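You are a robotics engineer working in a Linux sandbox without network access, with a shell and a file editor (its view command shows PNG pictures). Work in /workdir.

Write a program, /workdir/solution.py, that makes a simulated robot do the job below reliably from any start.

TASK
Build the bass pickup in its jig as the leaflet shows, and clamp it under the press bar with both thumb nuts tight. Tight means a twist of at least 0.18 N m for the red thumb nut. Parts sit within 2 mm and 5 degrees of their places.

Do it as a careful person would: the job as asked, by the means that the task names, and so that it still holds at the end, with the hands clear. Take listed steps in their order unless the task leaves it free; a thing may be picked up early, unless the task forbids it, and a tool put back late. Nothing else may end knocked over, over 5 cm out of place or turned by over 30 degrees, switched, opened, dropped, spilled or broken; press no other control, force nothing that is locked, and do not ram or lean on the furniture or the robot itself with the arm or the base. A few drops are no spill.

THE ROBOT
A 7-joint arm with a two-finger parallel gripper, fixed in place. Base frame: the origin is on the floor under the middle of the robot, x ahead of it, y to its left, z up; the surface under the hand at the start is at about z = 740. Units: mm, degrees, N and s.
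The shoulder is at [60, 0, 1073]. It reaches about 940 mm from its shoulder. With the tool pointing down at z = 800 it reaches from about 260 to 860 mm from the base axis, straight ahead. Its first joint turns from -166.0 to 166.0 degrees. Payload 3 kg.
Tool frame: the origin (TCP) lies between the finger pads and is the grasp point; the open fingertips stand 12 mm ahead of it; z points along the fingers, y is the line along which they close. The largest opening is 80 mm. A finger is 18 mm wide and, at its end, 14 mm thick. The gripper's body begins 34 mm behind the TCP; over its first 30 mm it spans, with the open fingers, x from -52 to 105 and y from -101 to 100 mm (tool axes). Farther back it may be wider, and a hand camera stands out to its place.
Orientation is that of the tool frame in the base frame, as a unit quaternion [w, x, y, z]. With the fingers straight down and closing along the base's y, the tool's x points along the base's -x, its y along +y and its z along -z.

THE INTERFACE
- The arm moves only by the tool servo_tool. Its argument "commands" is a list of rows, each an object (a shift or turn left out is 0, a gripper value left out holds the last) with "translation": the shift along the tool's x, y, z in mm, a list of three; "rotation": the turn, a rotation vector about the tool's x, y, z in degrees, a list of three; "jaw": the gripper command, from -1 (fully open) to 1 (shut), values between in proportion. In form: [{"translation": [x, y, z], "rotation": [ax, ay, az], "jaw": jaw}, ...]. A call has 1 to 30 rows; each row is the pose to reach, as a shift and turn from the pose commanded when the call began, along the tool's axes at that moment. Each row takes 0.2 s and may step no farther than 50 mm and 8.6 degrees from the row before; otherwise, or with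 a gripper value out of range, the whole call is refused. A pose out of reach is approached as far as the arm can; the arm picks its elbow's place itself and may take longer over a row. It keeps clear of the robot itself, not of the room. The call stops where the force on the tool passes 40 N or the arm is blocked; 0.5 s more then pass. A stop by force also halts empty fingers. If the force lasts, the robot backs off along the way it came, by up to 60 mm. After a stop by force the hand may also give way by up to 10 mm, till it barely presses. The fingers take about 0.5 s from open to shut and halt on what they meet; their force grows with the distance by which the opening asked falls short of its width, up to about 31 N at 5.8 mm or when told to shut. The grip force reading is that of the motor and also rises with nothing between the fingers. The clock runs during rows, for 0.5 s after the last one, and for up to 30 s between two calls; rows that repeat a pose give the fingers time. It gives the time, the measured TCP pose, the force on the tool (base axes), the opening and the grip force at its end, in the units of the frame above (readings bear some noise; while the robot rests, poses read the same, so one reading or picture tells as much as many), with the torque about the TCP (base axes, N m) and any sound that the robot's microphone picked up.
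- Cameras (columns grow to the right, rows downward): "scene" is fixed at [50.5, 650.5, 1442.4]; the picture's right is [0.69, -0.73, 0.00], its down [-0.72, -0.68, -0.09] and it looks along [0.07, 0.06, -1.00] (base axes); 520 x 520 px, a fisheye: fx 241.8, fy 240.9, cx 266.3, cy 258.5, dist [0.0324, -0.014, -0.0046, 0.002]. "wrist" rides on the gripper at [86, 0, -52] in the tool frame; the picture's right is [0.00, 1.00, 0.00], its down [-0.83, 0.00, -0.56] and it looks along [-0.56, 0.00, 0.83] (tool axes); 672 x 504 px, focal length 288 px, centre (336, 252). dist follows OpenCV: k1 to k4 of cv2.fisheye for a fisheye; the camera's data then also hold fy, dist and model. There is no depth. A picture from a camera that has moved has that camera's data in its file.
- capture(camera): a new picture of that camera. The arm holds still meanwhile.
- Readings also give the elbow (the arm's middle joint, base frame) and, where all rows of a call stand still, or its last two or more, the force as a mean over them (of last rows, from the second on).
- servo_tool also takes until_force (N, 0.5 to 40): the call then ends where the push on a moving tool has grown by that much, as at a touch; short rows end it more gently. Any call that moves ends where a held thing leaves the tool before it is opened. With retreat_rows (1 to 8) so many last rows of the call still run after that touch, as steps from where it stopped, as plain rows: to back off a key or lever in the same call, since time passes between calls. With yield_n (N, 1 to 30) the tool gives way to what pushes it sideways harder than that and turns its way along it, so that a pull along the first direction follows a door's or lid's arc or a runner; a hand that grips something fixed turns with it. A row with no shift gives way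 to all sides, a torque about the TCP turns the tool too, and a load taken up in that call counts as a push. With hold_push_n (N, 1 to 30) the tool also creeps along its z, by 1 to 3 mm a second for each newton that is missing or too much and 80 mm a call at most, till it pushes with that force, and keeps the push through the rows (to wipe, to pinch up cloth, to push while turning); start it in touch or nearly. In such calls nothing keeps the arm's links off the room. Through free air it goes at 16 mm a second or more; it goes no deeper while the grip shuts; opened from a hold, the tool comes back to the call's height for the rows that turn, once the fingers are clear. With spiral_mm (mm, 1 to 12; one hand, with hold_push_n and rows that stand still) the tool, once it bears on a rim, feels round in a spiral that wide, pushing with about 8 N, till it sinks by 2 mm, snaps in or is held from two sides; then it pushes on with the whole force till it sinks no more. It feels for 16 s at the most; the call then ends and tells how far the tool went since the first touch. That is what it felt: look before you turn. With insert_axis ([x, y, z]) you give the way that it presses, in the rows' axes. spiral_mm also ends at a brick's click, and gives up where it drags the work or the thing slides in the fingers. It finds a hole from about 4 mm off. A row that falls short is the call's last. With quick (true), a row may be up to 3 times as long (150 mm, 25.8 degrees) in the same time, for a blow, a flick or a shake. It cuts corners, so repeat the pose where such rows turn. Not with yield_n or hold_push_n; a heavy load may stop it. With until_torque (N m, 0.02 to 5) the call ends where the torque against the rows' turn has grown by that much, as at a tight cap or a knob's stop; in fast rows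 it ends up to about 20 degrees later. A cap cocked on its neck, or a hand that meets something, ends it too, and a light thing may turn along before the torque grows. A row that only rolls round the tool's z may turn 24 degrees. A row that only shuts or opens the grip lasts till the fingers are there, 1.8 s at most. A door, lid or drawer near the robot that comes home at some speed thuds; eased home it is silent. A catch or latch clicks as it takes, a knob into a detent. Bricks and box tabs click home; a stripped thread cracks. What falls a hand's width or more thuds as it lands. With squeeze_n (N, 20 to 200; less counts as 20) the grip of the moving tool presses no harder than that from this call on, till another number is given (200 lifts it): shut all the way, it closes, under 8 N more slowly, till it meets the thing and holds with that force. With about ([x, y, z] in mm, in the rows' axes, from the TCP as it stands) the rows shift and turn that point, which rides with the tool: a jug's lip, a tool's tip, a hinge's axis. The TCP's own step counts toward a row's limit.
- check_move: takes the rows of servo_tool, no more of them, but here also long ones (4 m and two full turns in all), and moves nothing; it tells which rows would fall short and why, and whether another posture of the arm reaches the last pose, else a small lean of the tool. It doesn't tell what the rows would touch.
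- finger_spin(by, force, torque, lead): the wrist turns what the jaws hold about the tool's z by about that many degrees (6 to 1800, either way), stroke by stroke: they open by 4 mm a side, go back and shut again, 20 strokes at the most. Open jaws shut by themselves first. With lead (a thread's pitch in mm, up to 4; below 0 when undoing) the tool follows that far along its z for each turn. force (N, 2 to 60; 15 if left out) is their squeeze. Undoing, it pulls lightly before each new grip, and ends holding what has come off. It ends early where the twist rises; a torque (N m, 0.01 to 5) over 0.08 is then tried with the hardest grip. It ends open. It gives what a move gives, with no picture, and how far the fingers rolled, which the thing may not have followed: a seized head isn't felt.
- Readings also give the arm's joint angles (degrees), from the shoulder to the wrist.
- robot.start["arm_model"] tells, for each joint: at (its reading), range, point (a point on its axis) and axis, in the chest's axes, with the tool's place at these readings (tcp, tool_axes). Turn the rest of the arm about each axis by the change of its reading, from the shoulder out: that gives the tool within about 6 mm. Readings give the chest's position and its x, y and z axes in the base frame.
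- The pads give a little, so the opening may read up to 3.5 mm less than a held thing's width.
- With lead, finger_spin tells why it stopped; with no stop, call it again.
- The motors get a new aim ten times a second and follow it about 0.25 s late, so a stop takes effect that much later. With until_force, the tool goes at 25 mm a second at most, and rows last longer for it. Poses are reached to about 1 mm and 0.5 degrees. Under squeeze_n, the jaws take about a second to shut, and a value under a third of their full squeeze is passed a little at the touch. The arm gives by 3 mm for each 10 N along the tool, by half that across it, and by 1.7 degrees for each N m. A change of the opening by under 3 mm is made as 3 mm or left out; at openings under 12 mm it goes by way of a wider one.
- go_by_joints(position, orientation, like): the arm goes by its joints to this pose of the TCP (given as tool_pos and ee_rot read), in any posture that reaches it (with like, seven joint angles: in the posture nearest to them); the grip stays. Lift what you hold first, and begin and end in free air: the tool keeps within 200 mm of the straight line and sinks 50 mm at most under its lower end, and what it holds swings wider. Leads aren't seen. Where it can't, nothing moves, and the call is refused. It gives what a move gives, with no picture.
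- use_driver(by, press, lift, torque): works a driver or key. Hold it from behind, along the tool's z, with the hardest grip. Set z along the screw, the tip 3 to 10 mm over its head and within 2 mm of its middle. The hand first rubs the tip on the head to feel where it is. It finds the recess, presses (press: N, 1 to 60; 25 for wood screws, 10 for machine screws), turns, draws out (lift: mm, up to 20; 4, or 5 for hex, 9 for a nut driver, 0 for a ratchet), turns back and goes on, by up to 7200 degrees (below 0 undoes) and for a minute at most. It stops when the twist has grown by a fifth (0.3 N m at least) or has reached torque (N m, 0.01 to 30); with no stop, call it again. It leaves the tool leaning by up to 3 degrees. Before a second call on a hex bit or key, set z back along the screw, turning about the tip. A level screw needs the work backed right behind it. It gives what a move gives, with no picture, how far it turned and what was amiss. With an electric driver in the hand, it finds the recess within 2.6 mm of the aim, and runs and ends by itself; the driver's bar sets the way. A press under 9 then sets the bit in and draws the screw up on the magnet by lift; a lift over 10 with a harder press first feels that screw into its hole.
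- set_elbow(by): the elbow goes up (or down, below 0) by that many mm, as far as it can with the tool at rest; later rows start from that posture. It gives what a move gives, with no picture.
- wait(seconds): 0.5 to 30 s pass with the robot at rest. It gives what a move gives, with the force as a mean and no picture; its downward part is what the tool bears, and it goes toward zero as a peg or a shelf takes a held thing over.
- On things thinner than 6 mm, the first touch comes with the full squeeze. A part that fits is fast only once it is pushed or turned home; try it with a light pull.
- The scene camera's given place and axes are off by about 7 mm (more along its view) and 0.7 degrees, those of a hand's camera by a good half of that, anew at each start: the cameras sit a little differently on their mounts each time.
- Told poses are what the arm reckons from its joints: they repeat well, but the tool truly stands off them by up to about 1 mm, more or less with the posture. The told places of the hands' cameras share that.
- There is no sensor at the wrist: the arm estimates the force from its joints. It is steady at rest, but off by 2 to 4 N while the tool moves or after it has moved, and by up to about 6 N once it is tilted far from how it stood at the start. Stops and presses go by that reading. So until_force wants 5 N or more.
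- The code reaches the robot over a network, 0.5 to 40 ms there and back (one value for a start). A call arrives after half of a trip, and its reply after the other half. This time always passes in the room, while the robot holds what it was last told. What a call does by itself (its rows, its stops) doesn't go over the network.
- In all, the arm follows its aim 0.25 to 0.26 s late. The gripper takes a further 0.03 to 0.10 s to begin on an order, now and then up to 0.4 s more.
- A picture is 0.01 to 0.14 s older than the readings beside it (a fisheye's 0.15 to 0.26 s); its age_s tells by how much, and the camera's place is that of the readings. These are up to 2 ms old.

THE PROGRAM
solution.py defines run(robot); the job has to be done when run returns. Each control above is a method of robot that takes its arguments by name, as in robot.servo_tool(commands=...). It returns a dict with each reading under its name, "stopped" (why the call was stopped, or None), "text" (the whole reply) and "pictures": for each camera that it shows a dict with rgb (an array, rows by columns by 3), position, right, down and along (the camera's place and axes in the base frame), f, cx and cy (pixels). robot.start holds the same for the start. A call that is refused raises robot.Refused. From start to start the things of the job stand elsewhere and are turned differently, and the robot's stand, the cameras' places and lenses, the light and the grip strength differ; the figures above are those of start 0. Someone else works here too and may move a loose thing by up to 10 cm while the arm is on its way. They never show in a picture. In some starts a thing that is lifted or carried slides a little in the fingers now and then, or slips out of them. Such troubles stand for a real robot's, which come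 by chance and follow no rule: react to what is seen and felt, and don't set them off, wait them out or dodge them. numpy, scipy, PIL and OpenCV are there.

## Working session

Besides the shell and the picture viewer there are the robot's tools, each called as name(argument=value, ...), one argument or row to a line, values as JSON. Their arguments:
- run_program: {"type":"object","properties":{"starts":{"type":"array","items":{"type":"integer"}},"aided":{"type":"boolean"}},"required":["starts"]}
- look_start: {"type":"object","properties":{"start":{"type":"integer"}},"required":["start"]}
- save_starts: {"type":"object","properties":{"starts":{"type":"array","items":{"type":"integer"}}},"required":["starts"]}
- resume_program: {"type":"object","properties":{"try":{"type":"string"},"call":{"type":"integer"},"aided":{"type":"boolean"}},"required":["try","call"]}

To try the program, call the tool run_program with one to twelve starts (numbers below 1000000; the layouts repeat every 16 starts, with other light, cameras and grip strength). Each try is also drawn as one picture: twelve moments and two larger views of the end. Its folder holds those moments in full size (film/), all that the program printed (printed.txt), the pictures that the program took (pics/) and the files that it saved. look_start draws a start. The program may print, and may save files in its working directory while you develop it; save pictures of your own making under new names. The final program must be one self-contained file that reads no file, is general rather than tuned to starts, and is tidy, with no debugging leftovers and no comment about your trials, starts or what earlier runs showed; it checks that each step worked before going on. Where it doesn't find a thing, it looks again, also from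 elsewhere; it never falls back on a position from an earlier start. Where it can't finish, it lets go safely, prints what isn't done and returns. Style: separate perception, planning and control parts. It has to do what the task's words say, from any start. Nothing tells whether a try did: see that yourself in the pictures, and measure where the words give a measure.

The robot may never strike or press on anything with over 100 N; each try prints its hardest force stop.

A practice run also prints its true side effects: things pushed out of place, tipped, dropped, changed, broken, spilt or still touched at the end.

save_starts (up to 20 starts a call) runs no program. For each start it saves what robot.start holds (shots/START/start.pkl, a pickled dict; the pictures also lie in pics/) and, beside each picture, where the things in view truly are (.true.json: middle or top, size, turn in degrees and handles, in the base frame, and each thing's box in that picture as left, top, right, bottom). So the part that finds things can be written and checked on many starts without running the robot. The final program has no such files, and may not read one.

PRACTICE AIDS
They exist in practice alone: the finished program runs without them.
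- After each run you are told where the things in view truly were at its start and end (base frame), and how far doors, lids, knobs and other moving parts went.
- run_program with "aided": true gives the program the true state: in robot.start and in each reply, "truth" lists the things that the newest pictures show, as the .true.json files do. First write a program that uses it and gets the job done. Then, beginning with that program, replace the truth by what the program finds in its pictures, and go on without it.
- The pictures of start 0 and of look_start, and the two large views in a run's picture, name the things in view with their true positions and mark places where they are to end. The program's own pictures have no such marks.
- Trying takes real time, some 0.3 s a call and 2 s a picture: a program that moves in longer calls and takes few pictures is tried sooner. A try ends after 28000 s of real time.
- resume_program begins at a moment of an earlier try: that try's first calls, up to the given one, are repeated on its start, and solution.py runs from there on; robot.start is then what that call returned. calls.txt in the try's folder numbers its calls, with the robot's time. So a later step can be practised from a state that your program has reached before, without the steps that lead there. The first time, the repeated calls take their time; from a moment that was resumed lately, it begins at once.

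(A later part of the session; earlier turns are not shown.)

```bash
cd /workdir && wc -l src/*.py && cat src/00_head.py src/10_fit.py
```

```text
   345 src/00_head.py
   206 src/10_fit.py
   165 src/20_find.py
   289 src/25_things.py
    87 src/30_reach.py
   381 src/40_plan.py
   121 src/50_arm.py
   450 src/60_job.py
  2044 total
"""Builds a bass pickup in its jig and clamps it under the press bar.

Order of work (from the leaflet): baseplate, two coils, eight rod magnets, cover, press bar, two thumb nuts.
The file has five parts: geometry and shapes, perception, planning, control, and the job itself.
Lengths are in mm, angles in degrees; a pose is a 4 x 4 matrix in the base frame unless said otherwise.
"""
import collections
import functools
import heapq
import itertools
import math
from dataclasses import dataclass, field

import cv2
import numpy as np
from scipy import ndimage
from scipy.spatial.transform import Rotation


# ======================================================================================================================
# Geometry and shapes
# ======================================================================================================================

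def frame(position=(0, 0, 0), axes=None):
    pose = np.eye(4)
    pose[:3, 3] = position
    if axes is not None:
        pose[:3, :3] = axes
    return pose


def shift(x=0.0, y=0.0, z=0.0):
    return frame((x, y, z))


def turn(x=0.0, y=0.0, z=0.0):
    """The turn by this rotation vector."""
    return frame(axes=cv2.Rodrigues(np.radians([x, y, z]))[0])


def level(x, y, z, yaw=0.0):
    return shift(x, y, z) @ turn(z=yaw)


def inverse(pose):
    return frame(-pose[:3, :3].T @ pose[:3, 3], pose[:3, :3].T)


def apply(pose, points):
    return np.asarray(points, float) @ pose[:3, :3].T + pose[:3, 3]


def nudged(pose, step):
    """The pose shifted by step[:3] and turned by step[3:] along its own axes."""
    return pose @ shift(*step[:3]) @ turn(*step[3:])


def step_between(a, b):
    """The step for which nudged(a, step) is b."""
    local = inverse(a) @ b
    return np.r_[local[:3, 3], np.degrees(Rotation.from_matrix(local[:3, :3]).as_rotvec())]


def distance(a, b):
    return float(np.linalg.norm(a[:3, 3] - b[:3, 3]))


def angle_between(a, b):
    return float(np.linalg.norm(step_between(a, b)[3:]))


def yaw_of(pose):
    return math.degrees(math.atan2(pose[1, 0], pose[0, 0]))


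def tilt_of(pose):
    return math.degrees(math.acos(np.clip(pose[2, 2], -1, 1)))


def wrap(angle, period=360.0):
    return (angle + period / 2) % period - period / 2


def facing_like(pose, other):
    """The pose, or the same turned end for end, whichever is nearer to the other."""
    return pose if pose[:3, 0] @ other[:3, 0] >= 0 else pose @ turn(z=180)


def heading(angle):
    return np.array([math.cos(math.radians(angle)), math.sin(math.radians(angle)), 0.0])


def unit(vectors):
    return vectors / np.maximum(np.linalg.norm(vectors, axis=-1, keepdims=True), 1e-9)


def box(x, y, z):
    """A box as its two opposite corners, from three (from, to) pairs."""
    return np.sort(np.array([x, y, z], float), axis=1).T


def slab(half_x, half_y, z0, z1, x=0.0, y=0.0):
    return box((x - half_x, x + half_x), (y - half_y, y + half_y), (z0, z1))


def corners(a_box):
    return np.array(list(itertools.product(*a_box.T)))


BRIGHTER, DARKER, UNKNOWN = (0.58, 0.58, 0.58), (-0.58, -0.58, -0.58), (0, 0, 0)
REDDER, BLUER = (0.8, 0, -0.6), (-1, 0, 0)


@dataclass
class Wall:
    """Sample points of an upright wall. Its upper and lower borders show as edges in a picture."""
    xy: np.ndarray
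    outward: np.ndarray
    z0: float
    z1: float
    contrast: tuple = UNKNOWN     # how the colour inside differs from that outside
    crease: bool = True           # whether the border between two visible faces shows
    capped: bool = False          # whether another wall stands for its upper border
    circle: tuple = None          # (x, y, radius) of a round wall


def straight(a, b, z0, z1, pitch=4.0, **options):
    """A flat wall from a to b whose outside lies on the right."""
    a, b = np.array(a, float), np.array(b, float)
    count = max(2, round(np.linalg.norm(b - a) / pitch))
    along = unit(b - a)
    xy = a + (b - a) * (np.arange(count)[:, None] + 0.5) / count
    return Wall(xy, np.tile([along[1], -along[0]], (count, 1)), z0, z1, **options)


def rectangle(half_x, half_y, trim, z0, z1, pitch=4.0, **options):
    x, y = half_x - trim, half_y - trim
    sides = [((-x, -half_y), (x, -half_y)), ((half_x, -y), (half_x, y)),
             ((x, half_y), (-x, half_y)), ((-half_x, y), (-half_x, -y))]
    return [straight(a, b, z0, z1, min(pitch, math.dist(a, b) / 6), **options) for a, b in sides]


def cylinder(x, y, radius, z0, z1, count=24, **options):
    outward = np.array([heading(360 * k / count)[:2] for k in range(count)]).reshape(-1, 2)
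    return Wall([x, y] + radius * outward, outward, z0, z1, circle=(x, y, radius), **options)


def hole(x, y, radius, z, count=12):
    rim = cylinder(x, y, radius, z, z, count)
    return Wall(rim.xy, -rim.outward, z, z, BRIGHTER)


@dataclass(eq=False)
class Shape:
    """What a kind of thing looks like and the room it takes. Its origin is the middle of its foot."""
    name: str
    walls: list
    boxes: list
    round: bool = False
    roughness: float = 0.0        # how far the true outline strays from the walls

    @property
    def half(self):
        return self.boxes[0][1, :2]

    @property
    def height(self):
        return self.boxes[0][1, 2]


TABLE_Z = 740.0
JIG_HEIGHT = 16.4
ROW_Y = 11.2                      # the two coils lie this far to each side of the middle
BORE_X = (-28.5, -9.5, 9.5, 28.5)
PIN_X = 38.5
PIN_TOP = 12.0
STUD_X = 68.0
SLEEVE_TOP = 22.1
STUD_TOP = 45.2
SIDES = (1, -1)
PINS = [(a * PIN_X, b * ROW_Y) for a in SIDES for b in SIDES]
BORES = [(x, b * ROW_Y) for b in SIDES for x in BORE_X]


def fence_walls():
    """The blue fence round the nest: two U-shaped halves."""
    x, y, thick, gap, trim = 47.45, 25.95, 4.85, 16.5, 1.2
    ring = [(gap, y + thick), (gap, y), (x, y), (x, -y), (gap, -y), (gap, -y - thick),
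            (x + thick, -y - thick), (x + thick, y + thick)]
    walls = []
    for side in SIDES:
        points = side * np.array(ring)
        for a, b in zip(points, np.roll(points, -1, axis=0)):
            inset = trim * unit(b - a)
            walls.append(straight(a + inset, b - inset, 0, 2.25, contrast=BLUER, crease=False))
    return walls


JIG = Shape('jig', fence_walls(),
            [slab(90, 43, -JIG_HEIGHT, 0), slab(110, 12, -JIG_HEIGHT, -8)]
            + [slab(7, 7, 0, SLEEVE_TOP, s * STUD_X) for s in SIDES]
            + [slab(3, 3, SLEEVE_TOP, STUD_TOP, s * STUD_X) for s in SIDES])
PLATE = Shape('baseplate',
              rectangle(46.95, 25.4, 1.5, 0.1, 2.7) + [cylinder(x, y, 1.5, 3.5, 10, 0) for x, y in PINS],
              [slab(47.1, 25.55, 0, 2.9)] + [slab(1.5, 1.5, 2.9, PIN_TOP, x, y) for x, y in PINS])
COIL = Shape('coil',
             rectangle(43.4, 10.75, 6, 14, 14, 6) + [hole(x, 0, 4.95, 14, 18) for x in BORE_X]
             + [hole(s * PIN_X, 0, 1.8, 14, 8) for s in SIDES],
             [slab(43.4, 10.8, 0, 14)])
COIL_ON_EDGE = Shape('coil',        # a coil that has fallen on its side shows its copper winding
                     [straight((-32 * s, -5.5 * s), (32 * s, -5.5 * s), 21, 21, contrast=REDDER) for s in SIDES]
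                     + [straight((40.5 * s, -4.5 * s), (40.5 * s, 4.5 * s), 19, 19, 1.5, contrast=REDDER)
                        for s in SIDES],
                     [slab(43.4, 7, 0, 21.6)], roughness=0.5)
MAGNET = Shape('magnet', [cylinder(0, 0, 4.75, 0.7, 18.3, 32), cylinder(0, 0, 4.05, 19, 19, 32)],
               [slab(4.75, 4.75, 0, 19)], round=True)
# From afar a magnet shows as a bright dot on a dark stalk or, when it has fallen over, as a bright stroke on the dark
# bench and as a mere outline on lighter things.
STANDING_MAGNET = Shape('magnet',
                        [cylinder(0, 0, 4.55, 18.6, 18.6, 32, contrast=BRIGHTER),
                         cylinder(0, 0, 4.75, 0.5, 17.5, contrast=DARKER, crease=False, capped=True)],
                        MAGNET.boxes, round=True, roughness=0.1)
LYING_MAGNET = Shape('magnet', rectangle(9, 3.2, 0.5, 7, 7, contrast=BRIGHTER),
                     [slab(9.5, 4.75, 0, 9.5)], roughness=0.8)
MAGNET_OUTLINE = Shape('magnet', rectangle(9.5, 4.9, 0.7, 5, 5), LYING_MAGNET.boxes, roughness=0.4)
ON_ITS_SIDE = shift(-9.5, 0, 4.75) @ turn(y=90)       # the pose of a fallen magnet in the frame of that stroke
END_FOR_END = shift(z=19) @ turn(x=180)
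COVER = Shape('cover',
              rectangle(46.15, 24.65, 5, 0, 16, 6) + [hole(x, y, 5.2, 16) for x, y in BORES],
              [slab(46.2, 24.7, 0, 16)])
BAR = Shape('press bar',
            rectangle(81.95, 18, 5, 0, 12, 6) + [hole(s * STUD_X, 0, 3.6, 12, 16) for s in SIDES],
            [slab(82, 18, 0, 12)])
NUT = Shape('thumb nut', [cylinder(0, 0, 12.4, 5.3, 14.6, 48), hole(0, 0, 3.2, 15, 24)],
            [slab(13, 13, 0, 15)], round=True, roughness=0.3)
NUT_HULLS = [np.array([radius * heading(angle) + (0, 0, z) for angle in range(0, 360, 20) for z in heights])
             for radius, heights in ((12.7, (5.2, 14.8)), (7.0, (0, 5.2)))]      # its red head and its brass collar
NUT_HEAD = (0, 0, 10)             # the middle of that head
NUT_TILTS = (0, 90, 180)          # a nut rests upright, on its rim or upside down
HOLDER = Shape('magnet holder',
               rectangle(72, 38, 4, 0, 16.5, 6)
               + [hole(x, s * 20, 5.2, 16.5) for x in (-54, -18, 18, 54) for s in SIDES],
               [slab(72, 38, 0, 17)])
REST = Shape('plate rest',
             [straight((-25 * s, -20 * s), (25 * s, -20 * s), 0, 3.5) for s in SIDES]
             + [straight(s * np.array(a), s * np.array(b), 0, 11, 3) for s in SIDES
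                for a, b in (((34, -19), (34, 19)), ((27, -20), (33, -20)), ((33, 20), (27, 20)))],
             [slab(34, 20, 0, 3.5)] + [slab(4, 20, 0, 11, s * 30) for s in SIDES])
LEAFLET_SLOPE = turn(x=54)
LEAFLET_FOOT = Shape('leaflet', [straight((-210, 0), (210, 0), 1, 1, contrast=BRIGHTER)], [slab(210, 1, 0, 1)])
LEAFLET = Shape('leaflet',
                [straight(a, b, 0, 0, 8, contrast=BRIGHTER)
                 for a, b in itertools.pairwise([(-210, 200), (-210, 0), (210, 0), (210, 200)])],
                [box((-212, 212), (0, 330), (-150, 2))])
PARTS = (PLATE, COIL, COIL_ON_EDGE, MAGNET, COVER, BAR, NUT)


@dataclass(eq=False)
class Thing:
    shape: Shape
    pose: np.ndarray

    def solids(self):
        return [(self.pose, a_box) for a_box in self.shape.boxes]

    @property
    def fallen(self):
        return self.shape is MAGNET and tilt_of(self.pose) > 80

    @property
    def tipped(self):
        return self.shape is NUT and tilt_of(self.pose) > 80


def nut_floor(pose):
    return apply(pose, np.vstack(NUT_HULLS))[:, 2].min()


def tilted_nut(tilt):
    """The pose of a nut that is tilted toward x and touches the level of the origin, with its head over it."""
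    pose = turn(y=tilt) @ inverse(shift(*NUT_HEAD))
    return shift(z=-nut_floor(pose)) @ pose


def solids_of(things):
    return [solid for thing in things for solid in thing.solids()]


@functools.lru_cache
def finger_boxes(opening):
    """The two fingers in the tool frame, in steps from their tips to the hand."""
    steps = [(9.0, 0, 14.3, -5, 12), (10, 6, 18, -13, -5), (10, 8, 23, -23, -13), (11, 8, 27, -46, -23)]
    return [box((-x, x), (side * (opening / 2 + y0), side * (opening / 2 + y1)), (z0, z1))
            for x, y0, y1, z0, z1 in steps for side in SIDES]


FINGERTIP = 12.0
HAND_BOXES = [box((-33, 33), (-102, 102), (-100, -34)), box((-52, 0), (-60, 60), (-100, -48)),
              box((30, 96), (-26, 26), (-100, -46)), box((30, 108), (-26, 26), (-100, -60)),
              box((-55, 55), (-55, 55), (-260, -100))]


class Room:
    """A set of solid boxes, to be kept clear of."""

    def __init__(self, solids):
        poses = np.array([pose for pose, _ in solids])
        boxes = np.array([a_box for _, a_box in solids])
        self.axes = poses[:, :3, :3].transpose(0, 2, 1)
        self.middles = poses[:, :3, 3] + np.einsum('nij,nj->ni', poses[:, :3, :3], boxes.mean(1))
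        self.halves = (boxes[:, 1] - boxes[:, 0]) / 2
        self.lowest = self.middles[:, 2] - (np.abs(self.axes[..., 2]) * self.halves).sum(1)

    def clearance(self, other, enough=30.0):
        """The least gap between the two sets, by separating axes; below zero where they overlap."""
        apart = other.middles[None] - self.middles[:, None]
        sizes = np.linalg.norm(self.halves, axis=1)[:, None] + np.linalg.norm(other.halves, axis=1)
        i, j = np.nonzero(np.linalg.norm(apart, axis=2) < sizes + enough)
        if not len(i):
            return enough
        a, b = self.axes[i], other.axes[j]
        crossed = np.cross(a[:, :, None], b[:, None]).reshape(-1, 9, 3)
        axes = unit(np.concatenate([a, b, crossed], axis=1))
        gaps = (np.abs(axes @ apart[i, j][..., None]) - np.abs(axes @ a.transpose(0, 2, 1)) @ self.halves[i][..., None]
                - np.abs(axes @ b.transpose(0, 2, 1)) @ other.halves[j][..., None])
        gaps[np.linalg.norm(axes, axis=2) < 0.5] = -np.inf
        return min(enough, float(gaps.max(1).min()))


def hand_solids(tool, opening):
    return [(tool, part) for part in finger_boxes(opening) + HAND_BOXES]


def swept_hand(opening):
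    """The solids, in the tool frame, that the hand may fill at this or any smaller opening."""
    fingers = [box(part[:, 0], (-part[1, 1], part[1, 1]), part[:, 2]) for part in finger_boxes(opening)[::2]]
    return [(shift(), part) for part in fingers + HAND_BOXES]


def riding_with(tool, solids):
    return [(tool @ pose, a_box) for pose, a_box in solids]


def lowest_point(solids):
    return Room(solids).lowest.min()


# ======================================================================================================================
# Perception
# ======================================================================================================================

CAMERA_MOUNT = frame((86.0, 0.0, -52.5), np.array([[0, 1, 0], [-0.8272, 0, -0.5619], [-0.5619, 0, 0.8272]]).T)
MOUNT_SPREAD = np.array([4, 4, 7, 0.6, 0.6, 0.6])
PROFILE_STEP = 0.5                # pixels between the samples across an edge


class Camera:
    """The wrist camera's place on the tool. All views share it, so a better estimate serves older views too."""

    def __init__(self):
        self.mount = CAMERA_MOUNT.copy()


class View:
    """A wrist picture with the state of the hand that took it."""

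    def __init__(self, picture, tool, opening, camera):
        self.image = np.asarray(picture['rgb'], np.float32)
        self.focal = picture['f']
        self.centre = np.array([picture['cx'], picture['cy']]) - 0.5
        self.tool, self.opening, self.camera = tool, opening, camera

    @property
    def eye(self):
        return self.tool @ self.camera.mount

    def project(self, points):
        local = apply(inverse(self.eye), points)
        return local[..., :2] / np.maximum(local[..., 2:], 1e-3) * self.focal + self.centre

    def on_plane(self, pixels, z):
        """Where the rays through these pixels reach the height z."""
        pixels = np.asarray(pixels, float)
        rays = np.concatenate([(pixels - self.centre) / self.focal, np.ones_like(pixels[..., :1])], -1)
        rays = rays @ self.eye[:3, :3].T
        return self.eye[:3, 3] + rays * (z - self.eye[2, 3]) / np.minimum(rays[..., 2:], -1e-3)

    def sample(self, pixels, image=None, smooth=cv2.INTER_LINEAR):
        grid = np.asarray(pixels, np.float32)
        image = self.image if image is None else image
        if grid.ndim == 2:
            return self.sample(grid[None], image, smooth)[0]
        return cv2.remap(image, grid[..., 0], grid[..., 1], smooth, borderMode=cv2.BORDER_REPLICATE)

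    def shows(self, points, solids=(), margin=0.6):
        """Which points lie inside the picture, hidden neither by the hand nor by the given solids."""
        pixels = self.project(points)
        seen = np.all((pixels > 4) & (pixels < np.array(self.image.shape[1::-1]) - 5), axis=-1)
        hand = [(self.tool, part) for part in finger_boxes(self.opening) + HAND_BOXES[:1]]
        for pose, (low, high) in hand + list(solids):
            to_box = inverse(pose)
            start = apply(to_box, self.eye[:3, 3])
            rays = apply(to_box, points) - start + 1e-9
            a, b = (low - margin - start) / rays, (high + margin - start) / rays
            enter, leave = np.minimum(a, b).max(-1), np.maximum(a, b).min(-1)
            seen &= (enter > leave) | (enter > 1) | (leave < 0)
        return seen


def visible_edges(shape, eye, focal):
    """Edge points of a shape seen from eye (in the shape's frame): places, directions, outward sides, contrasts."""
    found = []

    def add(xy, z, along, outward, contrast):
        count = len(xy)
        found.append(np.c_[xy, np.broadcast_to(z, count), np.broadcast_to(along, (count, 3)),
                           np.broadcast_to(outward, (count, 2)), np.zeros(count), np.tile(contrast, (count, 1))])

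    for wall in shape.walls:
        if len(wall.xy):
            along = np.c_[-wall.outward[:, 1], wall.outward[:, 0], np.zeros(len(wall.xy))]
            ahead = ((eye[:2] - wall.xy) * wall.outward).sum(1)
            facing = ahead > 0
            wide = ahead * (wall.z1 - wall.z0) * focal / (eye @ eye) > 2.5
            for z, face_seen in ((wall.z1, eye[2] > wall.z1), (wall.z0, eye[2] < wall.z0))[wall.capped:]:
                if wall.z0 == wall.z1:
                    add(wall.xy, z, along, wall.outward, wall.contrast)
                    break
                outline = facing != face_seen
                add(wall.xy[outline], z, along[outline], wall.outward[outline], wall.contrast)
                if face_seen and wall.crease:
                    add(wall.xy[wide], z, along[wide], wall.outward[wide], UNKNOWN)
        if wall.circle:
            middle, radius = np.array(wall.circle[:2]), wall.circle[2]
            away = np.linalg.norm(eye[:2] - middle)
            count = min(10, int((wall.z1 - wall.z0) * away * focal / (eye @ eye) / 2))
            if away > radius and count:
                heights = wall.z0 + (wall.z1 - wall.z0) * (np.arange(count) + 0.5) / count
                bearing = math.degrees(math.atan2(*(eye[:2] - middle)[::-1]))
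                for side in SIDES:
                    outward = heading(bearing + side * math.degrees(math.acos(radius / away)))[:2]
                    add(np.tile(middle + radius * outward, (count, 1)), heights, (0, 0, 1), outward, wall.contrast)
    return np.hsplit(np.vstack(found), 4)


class Edges:
    """The edge points of a thing in one view, and how strong an edge the picture has near each of them."""

    def __init__(self, view, shape, pose, solids):
        self.view = view
        points, along, outward, contrast = visible_edges(shape, apply(inverse(pose), view.eye[:3, 3]), view.focal)
        seen = view.shows(apply(pose, points), solids)
        self.share = seen.mean()
        self.points, self.contrast = points[seen], contrast[seen]
        self.pixels = self.at(pose)
        self.along = unit(self.at(pose, 0.1 * along[seen]) - self.pixels)
        across = self.along[:, ::-1] * [1, -1]
        facing_out = ((self.at(pose, 0.1 * outward[seen]) - self.pixels) * across).sum(1) > 0
        self.across = np.where(facing_out[:, None], across, -across)
        self.slope = np.stack([self.offsets(nudged(pose, 0.01 * axis)) / 0.01 for axis in np.eye(6)], 1)
        self.scale = view.focal / distance(view.eye, pose)

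    def at(self, pose, beside=0.0):
        return self.view.project(apply(pose, self.points + beside))

    def offsets(self, pose):
        """How far each point moves across its edge, in pixels, when the thing is at that pose."""
        return ((self.at(pose) - self.pixels) * self.across).sum(1)

    def strengths(self, reach):
        """The edge strength for each point at offsets from -reach to reach samples."""
        steps = np.arange(-reach - 4, reach + 5) * PROFILE_STEP
        line = self.pixels[:, None] + steps[:, None] * self.across[:, None]
        profile = sum(self.view.sample(line + side * self.along[:, None], smooth=cv2.INTER_CUBIC)
                      for side in (-1, 0, 1))
        fall = -ndimage.gaussian_filter1d(profile / 3, 1.3, axis=1, order=1)[:, 4:-4] / PROFILE_STEP
        signed = np.maximum((fall * self.contrast[:, None]).sum(2), 0)
        return np.where(self.contrast.any(1)[:, None], signed, np.linalg.norm(fall, axis=2) / math.sqrt(3))


def saturated(strength):
    """Edge strength mapped to 0..1, so that a faint clear edge counts nearly as much as a glaring one."""
    return strength ** 2 / (strength ** 2 + 4.0 ** 2)


def nearest_peaks(strength, expected, width):
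    """For each profile, the offset (pixels) and strength of its most likely edge near the expected offset."""
    offsets = (np.arange(strength.shape[1]) - strength.shape[1] // 2) * PROFILE_STEP
    left, middle, right = strength[:, :-2], strength[:, 1:-1], strength[:, 2:]
    peaks = np.where((middle >= left) & (middle > right), middle, 0)
    best = np.argmax(np.sqrt(peaks) * np.exp(-0.5 * ((offsets[1:-1] - expected[:, None]) / width) ** 2), axis=1)
    rows = np.arange(len(best))
    a, b, c = left[rows, best], middle[rows, best], right[rows, best]
    fraction = np.clip(0.5 * (a - c) / np.minimum(a - 2 * b + c, -1e-6), -0.5, 0.5)
    return offsets[best + 1] + fraction * PROFILE_STEP, peaks[rows, best]


def search_step(edges, spread):
    """The step, within about three spreads, that lays the most points on edges: an annealed random search."""
    slope = np.vstack([e.slope for e in edges]) * spread / PROFILE_STEP
    typical = np.linalg.norm(slope, axis=1)
    reach = int(min(3 * typical.max(), 160)) + 6
    strength = saturated(np.vstack([e.strengths(reach) for e in edges]))
    strength -= 0.5 * ndimage.uniform_filter1d(strength, 15, axis=1)
    rows = np.arange(len(slope))
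    random = np.random.default_rng(0)
    best = np.zeros((1, 6))
    for size in (1.2, 0.4, 0.15, 0.06):
        tries = np.vstack([best, best[random.integers(len(best), size=1500)] + size * random.normal(size=(1500, 6))])
        blurred = ndimage.gaussian_filter1d(strength, 0.5 + 0.12 * size * np.median(typical), axis=1)
        columns = np.clip(np.rint(tries @ slope.T).astype(int) + reach, 0, 2 * reach)
        score = blurred[rows, columns].mean(1) - 0.002 * (tries ** 2).sum(1)
        best = tries[np.argsort(-score)[:30]]
    return best[0] * spread


@dataclass
class Fit:
    pose: np.ndarray
    quality: float = 0.0          # the share of the visible edge points that lie on an edge of the picture
    share: float = 0.0            # the share of the edge points that are visible
    matches: list = field(default_factory=list)


def fit_pose(shape, guess, views, spread, solids=(), search=True):
    """Fits a shape to the edges in the views. spread tells how far the guess may be off along its six axes."""
    spread = np.maximum(np.array(spread, float), 1e-3)
    pose, fit = guess, Fit(guess)
    for width in ((None,) if search else ()) + (1.6, 1.1):
        edges = [e for e in (Edges(view, shape, pose, solids) for view in views) if len(e.points) >= 8]
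        if not edges:
            return Fit(guess)
        if width is None:
            pose = nudged(pose, search_step(edges, spread))
            continue
        slope = np.vstack([e.slope for e in edges])
        strength = np.vstack([e.strengths(9) for e in edges])
        rough = np.concatenate([np.full(len(e.points), shape.roughness * e.scale) for e in edges])
        drift, step = step_between(guess, pose), np.zeros(6)
        for _ in range(4):
            offset, peak = nearest_peaks(strength, slope @ step, width + rough[:, None])
            tolerance = 0.4 * width + rough
            weight = saturated(peak) / (1 + ((offset - slope @ step) / tolerance) ** 2) ** 2 / (0.8 + rough) ** 2
            step = np.linalg.solve(slope.T * weight @ slope + np.diag(spread ** -2),
                                   slope.T @ (weight * offset) - drift / spread ** 2)
        pose = nudged(pose, step)
        agree = saturated(peak) * (np.abs(offset - slope @ step) < 0.7 + 1.5 * rough)
        cuts = np.cumsum([len(e.points) for e in edges])[:-1]
        fit = Fit(pose, float(agree.mean()), max(e.share for e in edges),
                  list(zip(edges, np.split(offset, cuts), np.split(weight, cuts))))
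    return fit
```

```bash
cd /workdir && cat src/60_job.py
```

```text
# ======================================================================================================================
# The job
# ======================================================================================================================

@dataclass
class Step:
    shape: Shape
    base: int                     # the step whose part this one is set on, or None for the jig
    seat: np.ndarray              # in the frame of that part
    entry: float                  # how high over its seat the part comes clear of all that is below it


STEPS = ([Step(PLATE, None, shift(), 2.3)]
         + [Step(COIL, 0, shift(0, side * ROW_Y, PLATE.height), entry) for side, entry in ((1, 9.1), (-1, COIL.height))]
         + [Step(MAGNET, coil, shift(x), COIL.height) for coil in (1, 2) for x in BORE_X]
         + [Step(COVER, 0, shift(z=PLATE.height), MAGNET.height),
            Step(BAR, None, shift(z=SLEEVE_TOP), STUD_TOP - SLEEVE_TOP)]
         + [Step(NUT, None, shift(side * STUD_X, 0, SLEEVE_TOP + BAR.height), 11.1) for side in SIDES])

# Tool poses in polar form from which the bench is seen; bearings count from the jig's.
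SURVEY = ([(bearing, 370, 1010, 0, 0, 0) for bearing in (54, 27, 0, -27, -54)]
          + [(bearing, 695, 980, 0, 0, 0) for bearing in (-62, -37, -12, 12, 37, 62)]
          + [(bearing, 740, 1000, 0, -12, 175) for bearing in (60, 36, 12, -12, -36, -60)])
# Yaw from the jig's bearing, lean and distance of the close views of the jig.
CLOSE_VIEWS = [(180, 5, 160), (180, -20, 170), (90, -25, 190), (90, 20, 170),
               (0, -10, 170), (0, 15, 160), (-70, -25, 190)]
# Where a part is offered to its seat, in turn, until it goes in.
PROBES = [(0, 0), (0, 0), (0.9, 0), (-0.9, 0), (0, 0.8), (0, -0.8), (1.7, 0), (-1.7, 0)]
LAST_STRETCH = 1.5                # fingers that are to end right over the bench feel their way down so far
TIGHT = 0.18                      # N m
TWIST_NOISE = 0.2                 # N m that the highest of a few readings may be too high
NUT_LOBE = 30.0                   # degrees from one lobe of a nut to the next
NUT_ON_THREAD = 6.0               # how high over the bar a nut is when its thread meets the stud's


class Job:
    def __init__(self, robot):
        self.arm = Arm(robot)
        self.bench = self.outline = None
        self.held = None          # the part in the fingers, with its pose in the tool frame
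        self.drift = np.eye(4)    # how far the arm's reckoning is off while the hand is over the jig
        self.mishaps = []         # views of the place of the last setback, with their area
        self.to_do = [f'fit a {step.shape.name}' for step in STEPS] + ['tighten a thumb nut'] * 2

    # ---- Moving about ----

    def planner(self, without=None):
        return Planner(self.bench.things(without), self.bench.table_z)

    def go(self, goal, opening=None):
        """Takes the hand, and what it holds, to the goal by a clear way."""
        start, hand = self.arm.pose, swept_hand(max(opening or 0, self.arm.opening))
        if self.held:
            poses = self.planner().low_route(start, goal, hand + self.held.solids())
        else:
            poses = self.planner().route(start, goal, hand)
        if poses is None:
            raise Setback('there is no clear way for the hand')
        self.arm.move(poses, opening)

    def straighten_arm(self):
        """Raises the elbow. Where the shoulder has swung round instead, it is turned back high over the bench."""
        arm = self.arm
        arm.raise_elbow()
        if abs(arm.joints[2]) > 70:
            here = to_polar(arm.pose)
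            clear, high = np.r_[here[:2], max(here[2], 880), here[3:]], np.r_[here[0], 580, 1020, 0, 0, here[5]]
            arm.follow(sweep(here, clear) + sweep(clear, high))
            if arm.pose[2, 3] > 960:
                arm.unwind(from_polar([here[0], 600, 1020, 0, 0, 0]))

    def look_from_above(self, polar):
        """A view from high over the bench, where nothing is in the way."""
        self.straighten_arm()
        self.arm.move(sweep(to_polar(self.arm.pose), np.array(polar, float)), 80)
        return self.arm.look()

    def look_from(self, poses):
        """Views from those of the poses that the hand can get to."""
        views, planner = [], self.planner()
        for pose in poses:
            if planner.leeway(pose, 80) >= ROOMY and planner.route(self.arm.pose, pose, swept_hand(80)) is not None:
                self.go(pose, 80)
                views.append(self.arm.look())
        return views

    # ---- Finding things ----

    def find_jig(self):
        for radius, bearing in itertools.product((620, 450), (20, 45, 70, 95, -5, -30, -55, -80)):
            fit = fit_jig(self.look_from_above((bearing, radius, 980, 0, 0, 0)))
            if fit:
                return fit.pose
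        raise Stuck('the jig is not to be found')

    def survey(self, bearing):
        return [self.look_from_above(np.add(polar, (bearing, 0, 0, 0, 0, 0))) for polar in SURVEY]

    def take_stock(self):
        """Finds the jig, calibrates the camera on it, and finds the leaflet and all loose things."""
        jig, views = self.find_jig(), []
        for aside in (0, 10, -8):
            views += self.survey(bearing_of(jig) + aside)
            far = best_views(views, JIG, jig, 8)
            rough = calibrate(self.arm.camera, far, jig)
            leaflet = rough is not None and find_leaflet(views, rough, rough[2, 3] - JIG_HEIGHT)
            if leaflet:
                break
        else:
            raise Stuck('the jig and its leaflet are not clearly seen')
        self.bench = Bench(rough, leaflet)
        close = self.look_from([looking_at(rough[:3, 3], bearing_of(rough) + yaw, lean, away)
                                for yaw, lean, away in CLOSE_VIEWS])
        jig = calibrate(self.arm.camera, far + close, rough)
        self.bench = Bench(rough if jig is None else jig, leaflet)
        self.bench.update(views, BENCH_AREA)
        self.outline = self.bench.outline()

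    def look_around(self, place):
        """Brings what is known of the things round this place up to date. Gives the views and the area they cover."""
        poses, radius, z = [], min(radius_of(place), 760), self.bench.table_z + 190
        for spin in (-70, 0, 90, 175):
            spots = [from_polar([bearing_of(place), radius - inward, z, 0, 0, spin]) for inward in (0, 50, 100)]
            poses += [pose for pose in spots if self.planner().leeway(pose, 80) >= ROOMY][:1]
        views, area = self.look_from(poses), square(place[:3, 3], 150)
        self.bench.update(views, area)
        return views, area

    def search_bench(self, shape):
        """Looks for a part all over the bench, and on top of the jig and the holders."""
        bench = self.bench
        for aside in (-10, 8):
            self.go(from_polar([bearing_of(self.arm.pose), 500, 1000, 0, 0, 0]), 80)
            bench.update(self.survey(bearing_of(bench.jig.pose) + aside), BENCH_AREA)
            for support in [bench.jig] + bench.lying_about(HOLDER) + bench.lying_about(REST):
                if not bench.lying_about(shape):
                    bench.add_strays(*self.look_around(support.pose))
            if bench.lying_about(shape):
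                return
        raise Stuck(f'no {shape.name} is to be found')

    def sight(self, thing):
        """Checks in a new picture that the thing is where it was, and sharpens its pose and those of its neighbours."""
        views = [self.arm.look()]
        if not self.bench.refit(thing, views):
            self.bench.loose.remove(thing)
            raise Setback(f'the {thing.shape.name} no longer lies as it did')
        for other in self.bench.loose:
            if other is not thing and distance(other.pose, thing.pose) < 60 + other.shape.half[0] + thing.shape.half[0]:
                self.bench.refit(other, views, 1.0)

    # ---- Taking and moving parts ----

    def over(self, tool, opening, thing):
        """The tool pose raised until the fingers are just clear of the thing and of any other loose one."""
        top = max(apply(pose, corners(a_box))[:, 2].max() for pose, a_box in thing.solids())
        return shift(z=max(top + 6, self.bench.table_z + SAFE_HEIGHT) - lowest_point(hand_solids(tool, opening))) @ tool

    def take(self, thing, grasp):
        """Grips and lifts a loose thing. Tells whether it did, as a close look may show that the grasp won't do."""
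        arm, shape = self.arm, thing.shape
        self.go(self.over(thing.pose @ grasp.tool, grasp.opening, thing), grasp.opening)
        self.sight(thing)
        tool = thing.pose @ grasp.tool
        if self.planner(thing).leeway(tool, grasp.opening) < LEAST_GAP - 0.7:
            return False
        arm.settle(self.over(tool, grasp.opening, thing), 0.7)
        feel_bench = lowest_point(hand_solids(tool, grasp.opening)) < self.bench.table_z + 1
        if arm.lower(arm.pose[2, 3] - tool[2, 3] - feel_bench * LAST_STRETCH, 2.0) > 2.5:
            raise Setback(f'the fingers met something beside the {shape.name}')
        self.sight(thing)
        tool = thing.pose @ grasp.tool
        if feel_bench:
            arm.settle(shift(z=LAST_STRETCH) @ tool, 1.0)
            arm.lower(LAST_STRETCH + 3.3, 0.5)
            arm.rise(0.7)
        else:
            arm.settle(tool, 0.8)
        arm.set_opening(0)
        if not arm.holds(shape) or arm.opening > (grasp.opening - 5 if thing.fallen else 2 * shape.half[1] + 1.5):
            raise Setback(f'the fingers missed the {shape.name}')
        self.bench.loose.remove(thing)
        self.held = as_gripped(thing, arm.pose)
        arm.rise(CARRY_HEIGHT)
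        if not (thing.tipped or held_crosswise(self.held)):
            self.measure_hold(arm.look(), 3.0 if tilt_of(inverse(POINT_DOWN) @ grasp.tool) > 3 else 1.0)
        return True

    def measure_hold(self, view, sway=1.0):
        hold = fit_hold(self.held, view, sway)
        if hold is None:
            raise Setback(f'the {self.held.shape.name} is not seen in the fingers')
        self.held.pose = hold

    def let_go(self):
        self.arm.set_opening(self.arm.opening + 8)
        self.held = None

    def set_down(self, avoiding=()):
        """Sets the held part down at a free place, away from the things to avoid."""
        arm, held = self.arm, self.held
        spot = self.planner().free_place(held, arm.pose, arm.opening + 10, self.outline, avoiding)
        if spot is None:
            raise Stuck(f'there is no free place for the {held.shape.name}')
        released, resting = release_poses(held)
        self.go(shift(z=8) @ spot @ released @ inverse(held.pose))
        arm.lower(11.0)
        self.let_go()
        placed = Thing(held.shape, level(*spot[:2, 3], self.bench.table_z, yaw_of(spot)) @ resting)
        self.bench.loose.append(placed)
        arm.rise(SAFE_HEIGHT)
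        if placed.fallen or placed.shape is NUT and tilt_of(released) > 5:
            self.look_around(spot)

    def drag(self, thing, poses):
        """Slides a flat thing over the bench under the shut fingertips."""
        arm, planned = self.arm, thing.pose
        self.go(self.over(poses[0], 0, thing), 50)
        self.sight(thing)
        if distance(thing.pose, planned) > 4:
            return
        arm.set_opening(0)
        arm.lower(arm.pose[2, 3] - poses[0][2, 3] - 4, 2.0)
        if not -5 < arm.lower(8.0) - 4 < 4:
            raise Setback(f'the fingertips did not land on the {thing.shape.name}')
        way = [shift(z=arm.pose[2, 3] - poses[0][2, 3]) @ pose for pose in poses]
        arm.slide([pose for a, b in itertools.pairwise(way) for pose in line(a, b, 5)])
        thing.pose = level(*(thing.pose + arm.pose - poses[0])[:2, 3], self.bench.table_z, yaw_of(thing.pose))
        arm.rise(SAFE_HEIGHT)
        self.look_around(thing.pose)

    def fetch(self, shape):
        """Gets a part of this shape into the fingers, held as fitting it needs."""
        for _ in range(10):
            if not self.bench.lying_about(shape):
                self.search_bench(shape)
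            self.straighten_arm()
            move = next_move(self.bench, shape)
            if move is None:
                self.look_around(self.bench.lying_about(shape)[0].pose)
                raise Setback(f'the {shape.name} is out of reach')
            if move.grasp is None:
                self.drag(move.thing, move.poses)
            elif self.take(move.thing, move.grasp):
                if self.held.shape is shape and fit_for_fitting(self.held):
                    return
                self.set_down(avoiding=[] if self.held.shape.name == shape.name else self.bench.lying_about(shape))
        raise Setback(f'there is no good hold of the {shape.name}')

    # ---- Fitting parts ----

    def seat_of(self, step):
        return (self.bench.jig if step.base is None else self.bench.built[step.base]).pose @ step.seat

    def look_at_jig(self):
        """A picture over the jig. Where it shows the fence, it also tells how far the arm's reckoning is off here."""
        view, jig = self.arm.look(), self.bench.jig
        held = [Thing(self.held.shape, view.tool @ self.held.pose)] if self.held else []
        solids = jig.solids()[2:] + solids_of(self.bench.built + held)
        fit = fit_pose(JIG, self.drift @ jig.pose, [view], (0.7, 0.7, 0.5, 0, 0, 0.2), solids, search=False)
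        if fit.quality > 0.7 and fit.share > 0.15:
            self.drift = fit.pose @ inverse(jig.pose)
        return view

    def line_up(self, pose):
        """Brings the held part to this pose over the jig, by sight."""
        self.measure_hold(self.look_at_jig())
        self.arm.settle(self.drift @ pose @ inverse(self.held.pose), 0.45)

    def height_over(self, seat):
        return (inverse(self.drift @ seat) @ self.arm.pose @ self.held.pose)[2, 3]

    def insert(self, step):
        """Lowers the held part into its seat, as far as the fingers can go."""
        arm, seat = self.arm, self.seat_of(step)
        hover = seat @ shift(z=step.entry + 2.5)
        self.go(shift(z=6) @ self.drift @ hover @ inverse(self.held.pose))
        arm.move_to(self.drift @ hover @ inverse(self.held.pose))
        for attempt, aside in enumerate(PROBES):
            self.line_up(hover @ shift(*aside))
            end = NUT_ON_THREAD if step.shape is NUT else self.planner().lowest_hold(self.held, seat)
            if end > step.entry - 2:
                raise Setback(f'the {step.shape.name} has slid too far in the fingers')
            arm.lower(self.height_over(seat) - end + (2.0 if end < 1 or step.shape is NUT else 0))
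            if self.height_over(seat) > end + 1.2:
                arm.lower(self.height_over(seat) - end + 0.5)
            if self.height_over(seat) > end + 1.2 and attempt in (1, 4) and step.shape is not MAGNET:
                arm.feel_for_hole()
            if self.height_over(seat) < end + 1.2:
                return
            arm.move_to(self.drift @ hover @ inverse(self.held.pose), pace=5.0)
        raise Setback(f'the {step.shape.name} did not go in')

    def look_at_seat(self, step, proud):
        """Fits the step's part to a picture of its seat, over which it may stand proud by about that much."""
        seat, shape = self.seat_of(step), step.shape
        self.go(shift(z=max(shape.height, 14) + FINGERTIP + 22) @ seat @ POINT_DOWN, 80)
        self.bench.built.append(Thing(shape, seat))
        view = self.look_at_jig()
        self.bench.built.pop()
        spread = (0.4, 0.4, proud, 0, 0, 0) if shape.round else (0.5, 0.5, proud, 1, 1, 1)
        solids = solids_of(self.bench.things())
        fit = fit_pose(shape, self.drift @ seat, [view], spread, solids)
        if abs(step_between(self.drift @ seat, fit.pose)[2]) < 1.5 and shape is not NUT and fit.quality > 0.4:
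            spread = (0.3, 0.3, 0, 0, 0, 0 if shape.round else 0.3)
            flat = fit_pose(shape, self.drift @ seat, [view], spread, solids, search=False)
            fit = flat if flat.quality > fit.quality - 0.1 else fit
        return Fit(inverse(self.drift) @ fit.pose, fit.quality)

    def seen_in_place(self, step):
        """The pose of the step's part if a picture shows it in its seat, else None."""
        fit = self.look_at_seat(step, 2.0)
        off = step_between(self.seat_of(step), fit.pose)
        clear = fit.quality > (0.42 if step.shape.round else 0.6)
        return fit.pose if clear and np.linalg.norm(off[:3]) < 1.8 and np.linalg.norm(off[3:]) < 3 else None

    def straddle(self, nut, spin):
        """Puts the open fingers round a nut that sits on its stud."""
        grasp = grip(NUT, GRIP_HEIGHT[NUT])
        tool = from_polar(np.r_[to_polar(self.drift @ nut @ grasp.tool)[:3], 0, 0, spin])
        self.go(shift(z=NUT.height) @ tool, grasp.opening)
        if self.arm.lower(NUT.height, 2.0) > 2.5:
            raise Setback('the fingers met something beside the thumb nut')

    def screw_on(self, step):
        """Runs the held nut down until it bears on the bar."""
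        seat, self.held = self.seat_of(step), None
        for _ in range(4):
            for _ in range(3):
                if self.arm.spin(TIGHT + 0.07):
                    break
            self.arm.set_opening(grip(NUT, GRIP_HEIGHT[NUT]).opening)
            self.straighten_arm()
            fit = self.look_at_seat(step, 4.0)
            height = step_between(seat, fit.pose)[2]
            if fit.quality < 0.4 or height < 1:
                return
            self.straddle(seat @ shift(z=height), 90)

    def tighten(self, nut):
        """Turns a nut with the hardest grip, a lobe at a time, until it is surely tight. Gives the twist reached.

        Once the pads slip, the twist peaks at each lobe. Single readings are coarse, so lobes are averaged.
        """
        arm, idle, twists = self.arm, [], []
        for _ in range(5):
            self.straddle(nut.pose, 185)
            idle += arm.twists(NUT_LOBE) + arm.twists(NUT_LOBE)
            arm.set_opening(0)
            lobes, surely = [], 0.0
            while surely < TIGHT and to_polar(arm.pose)[5] > -70:
                lobes.append(arm.twists(NUT_LOBE))
                twist = np.mean(lobes, axis=0).max() - np.mean(idle)
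                surely = twist - TWIST_NOISE / math.sqrt(len(lobes))
            twists.append(twist)
            arm.set_opening(arm.opening + 14)
            if surely >= TIGHT:
                return twist
        return max(twists)

    def clamp(self, slack):
        """Tightens the nuts in the list, and strikes those that are tight off it."""
        for nut in list(slack):
            twist = self.tighten(nut)
            if twist >= TIGHT:
                print(f'A thumb nut is tight at about {twist:.2f} N m.')
                slack.remove(nut)
                self.to_do.pop(0)
        if slack:
            raise Setback('a thumb nut reads too little twist')
        self.go(shift(z=130) @ self.bench.jig.pose @ POINT_DOWN, 80)

    def fit(self, step):
        """Fits one part and sees that it is in its place."""
        pose = self.seen_in_place(step) if self.bench.missing(step.shape) else None
        if pose is None:
            while self.mishaps:
                self.bench.add_strays(*self.mishaps.pop())
            self.fetch(step.shape)
            self.insert(step)
            if step.shape is NUT:
                self.screw_on(step)
            else:
                self.let_go()
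            pose = self.seen_in_place(step)
        if pose is None:
            raise Setback(f'the {step.shape.name} is not seen in its place')
        self.bench.built.append(Thing(step.shape, pose))

    # ---- The whole job ----

    def free_hand(self):
        """Lifts the hand clear after a setback, and sets down what it still holds."""
        arm = self.arm
        if self.held and not arm.holds(self.held.shape):
            self.held = None
        if not self.held:
            arm.set_opening(min(80, arm.opening + 8) if arm.opening > 5 else 14)
        arm.follow(line(arm.pose, shift(z=SAFE_HEIGHT) @ arm.pose, 10))
        if self.held:
            self.set_down()

    def recover(self):
        place = self.arm.pose
        self.free_hand()
        self.straighten_arm()
        if self.outline is not None:
            self.mishaps = [self.look_around(place)]

    def persist(self, action, *arguments, attempts=8):
        """Does something, and tries it again after each setback."""
        for attempt in range(1, attempts + 1):
            try:
                if attempt > 1:
                    self.recover()
                return action(*arguments)
            except Setback as setback:
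                if attempt == attempts:
                    raise Stuck(setback) from None
                print(f'Trying again: {setback}.')

    def carry_out(self):
        self.persist(self.take_stock, attempts=3)
        for step in STEPS:
            self.persist(self.fit, step)
            self.to_do.pop(0)
        self.persist(self.clamp, self.bench.built[-2:], attempts=4)

    def withdraw(self):
        """Leaves the hand empty and clear of the work. What it can't carry away, it lets go right under it."""
        try:
            self.free_hand()
        except (Setback, Stuck):
            if self.held:
                self.arm.lower(self.arm.pose[2, 3] - self.bench.table_z, 2.0)
                self.let_go()
        self.arm.follow(line(self.arm.pose, shift(z=70) @ self.arm.pose, 15))


def run(robot):
    job = Job(robot)
    try:
        job.carry_out()
        print('The pickup is built and clamped.')
    except Stuck as stuck:
        left = ', '.join(f'{task} ({count})' for task, count in collections.Counter(job.to_do).items())
        print(f'Stopped: {stuck}. Not done: {left}.')
    job.withdraw()
```

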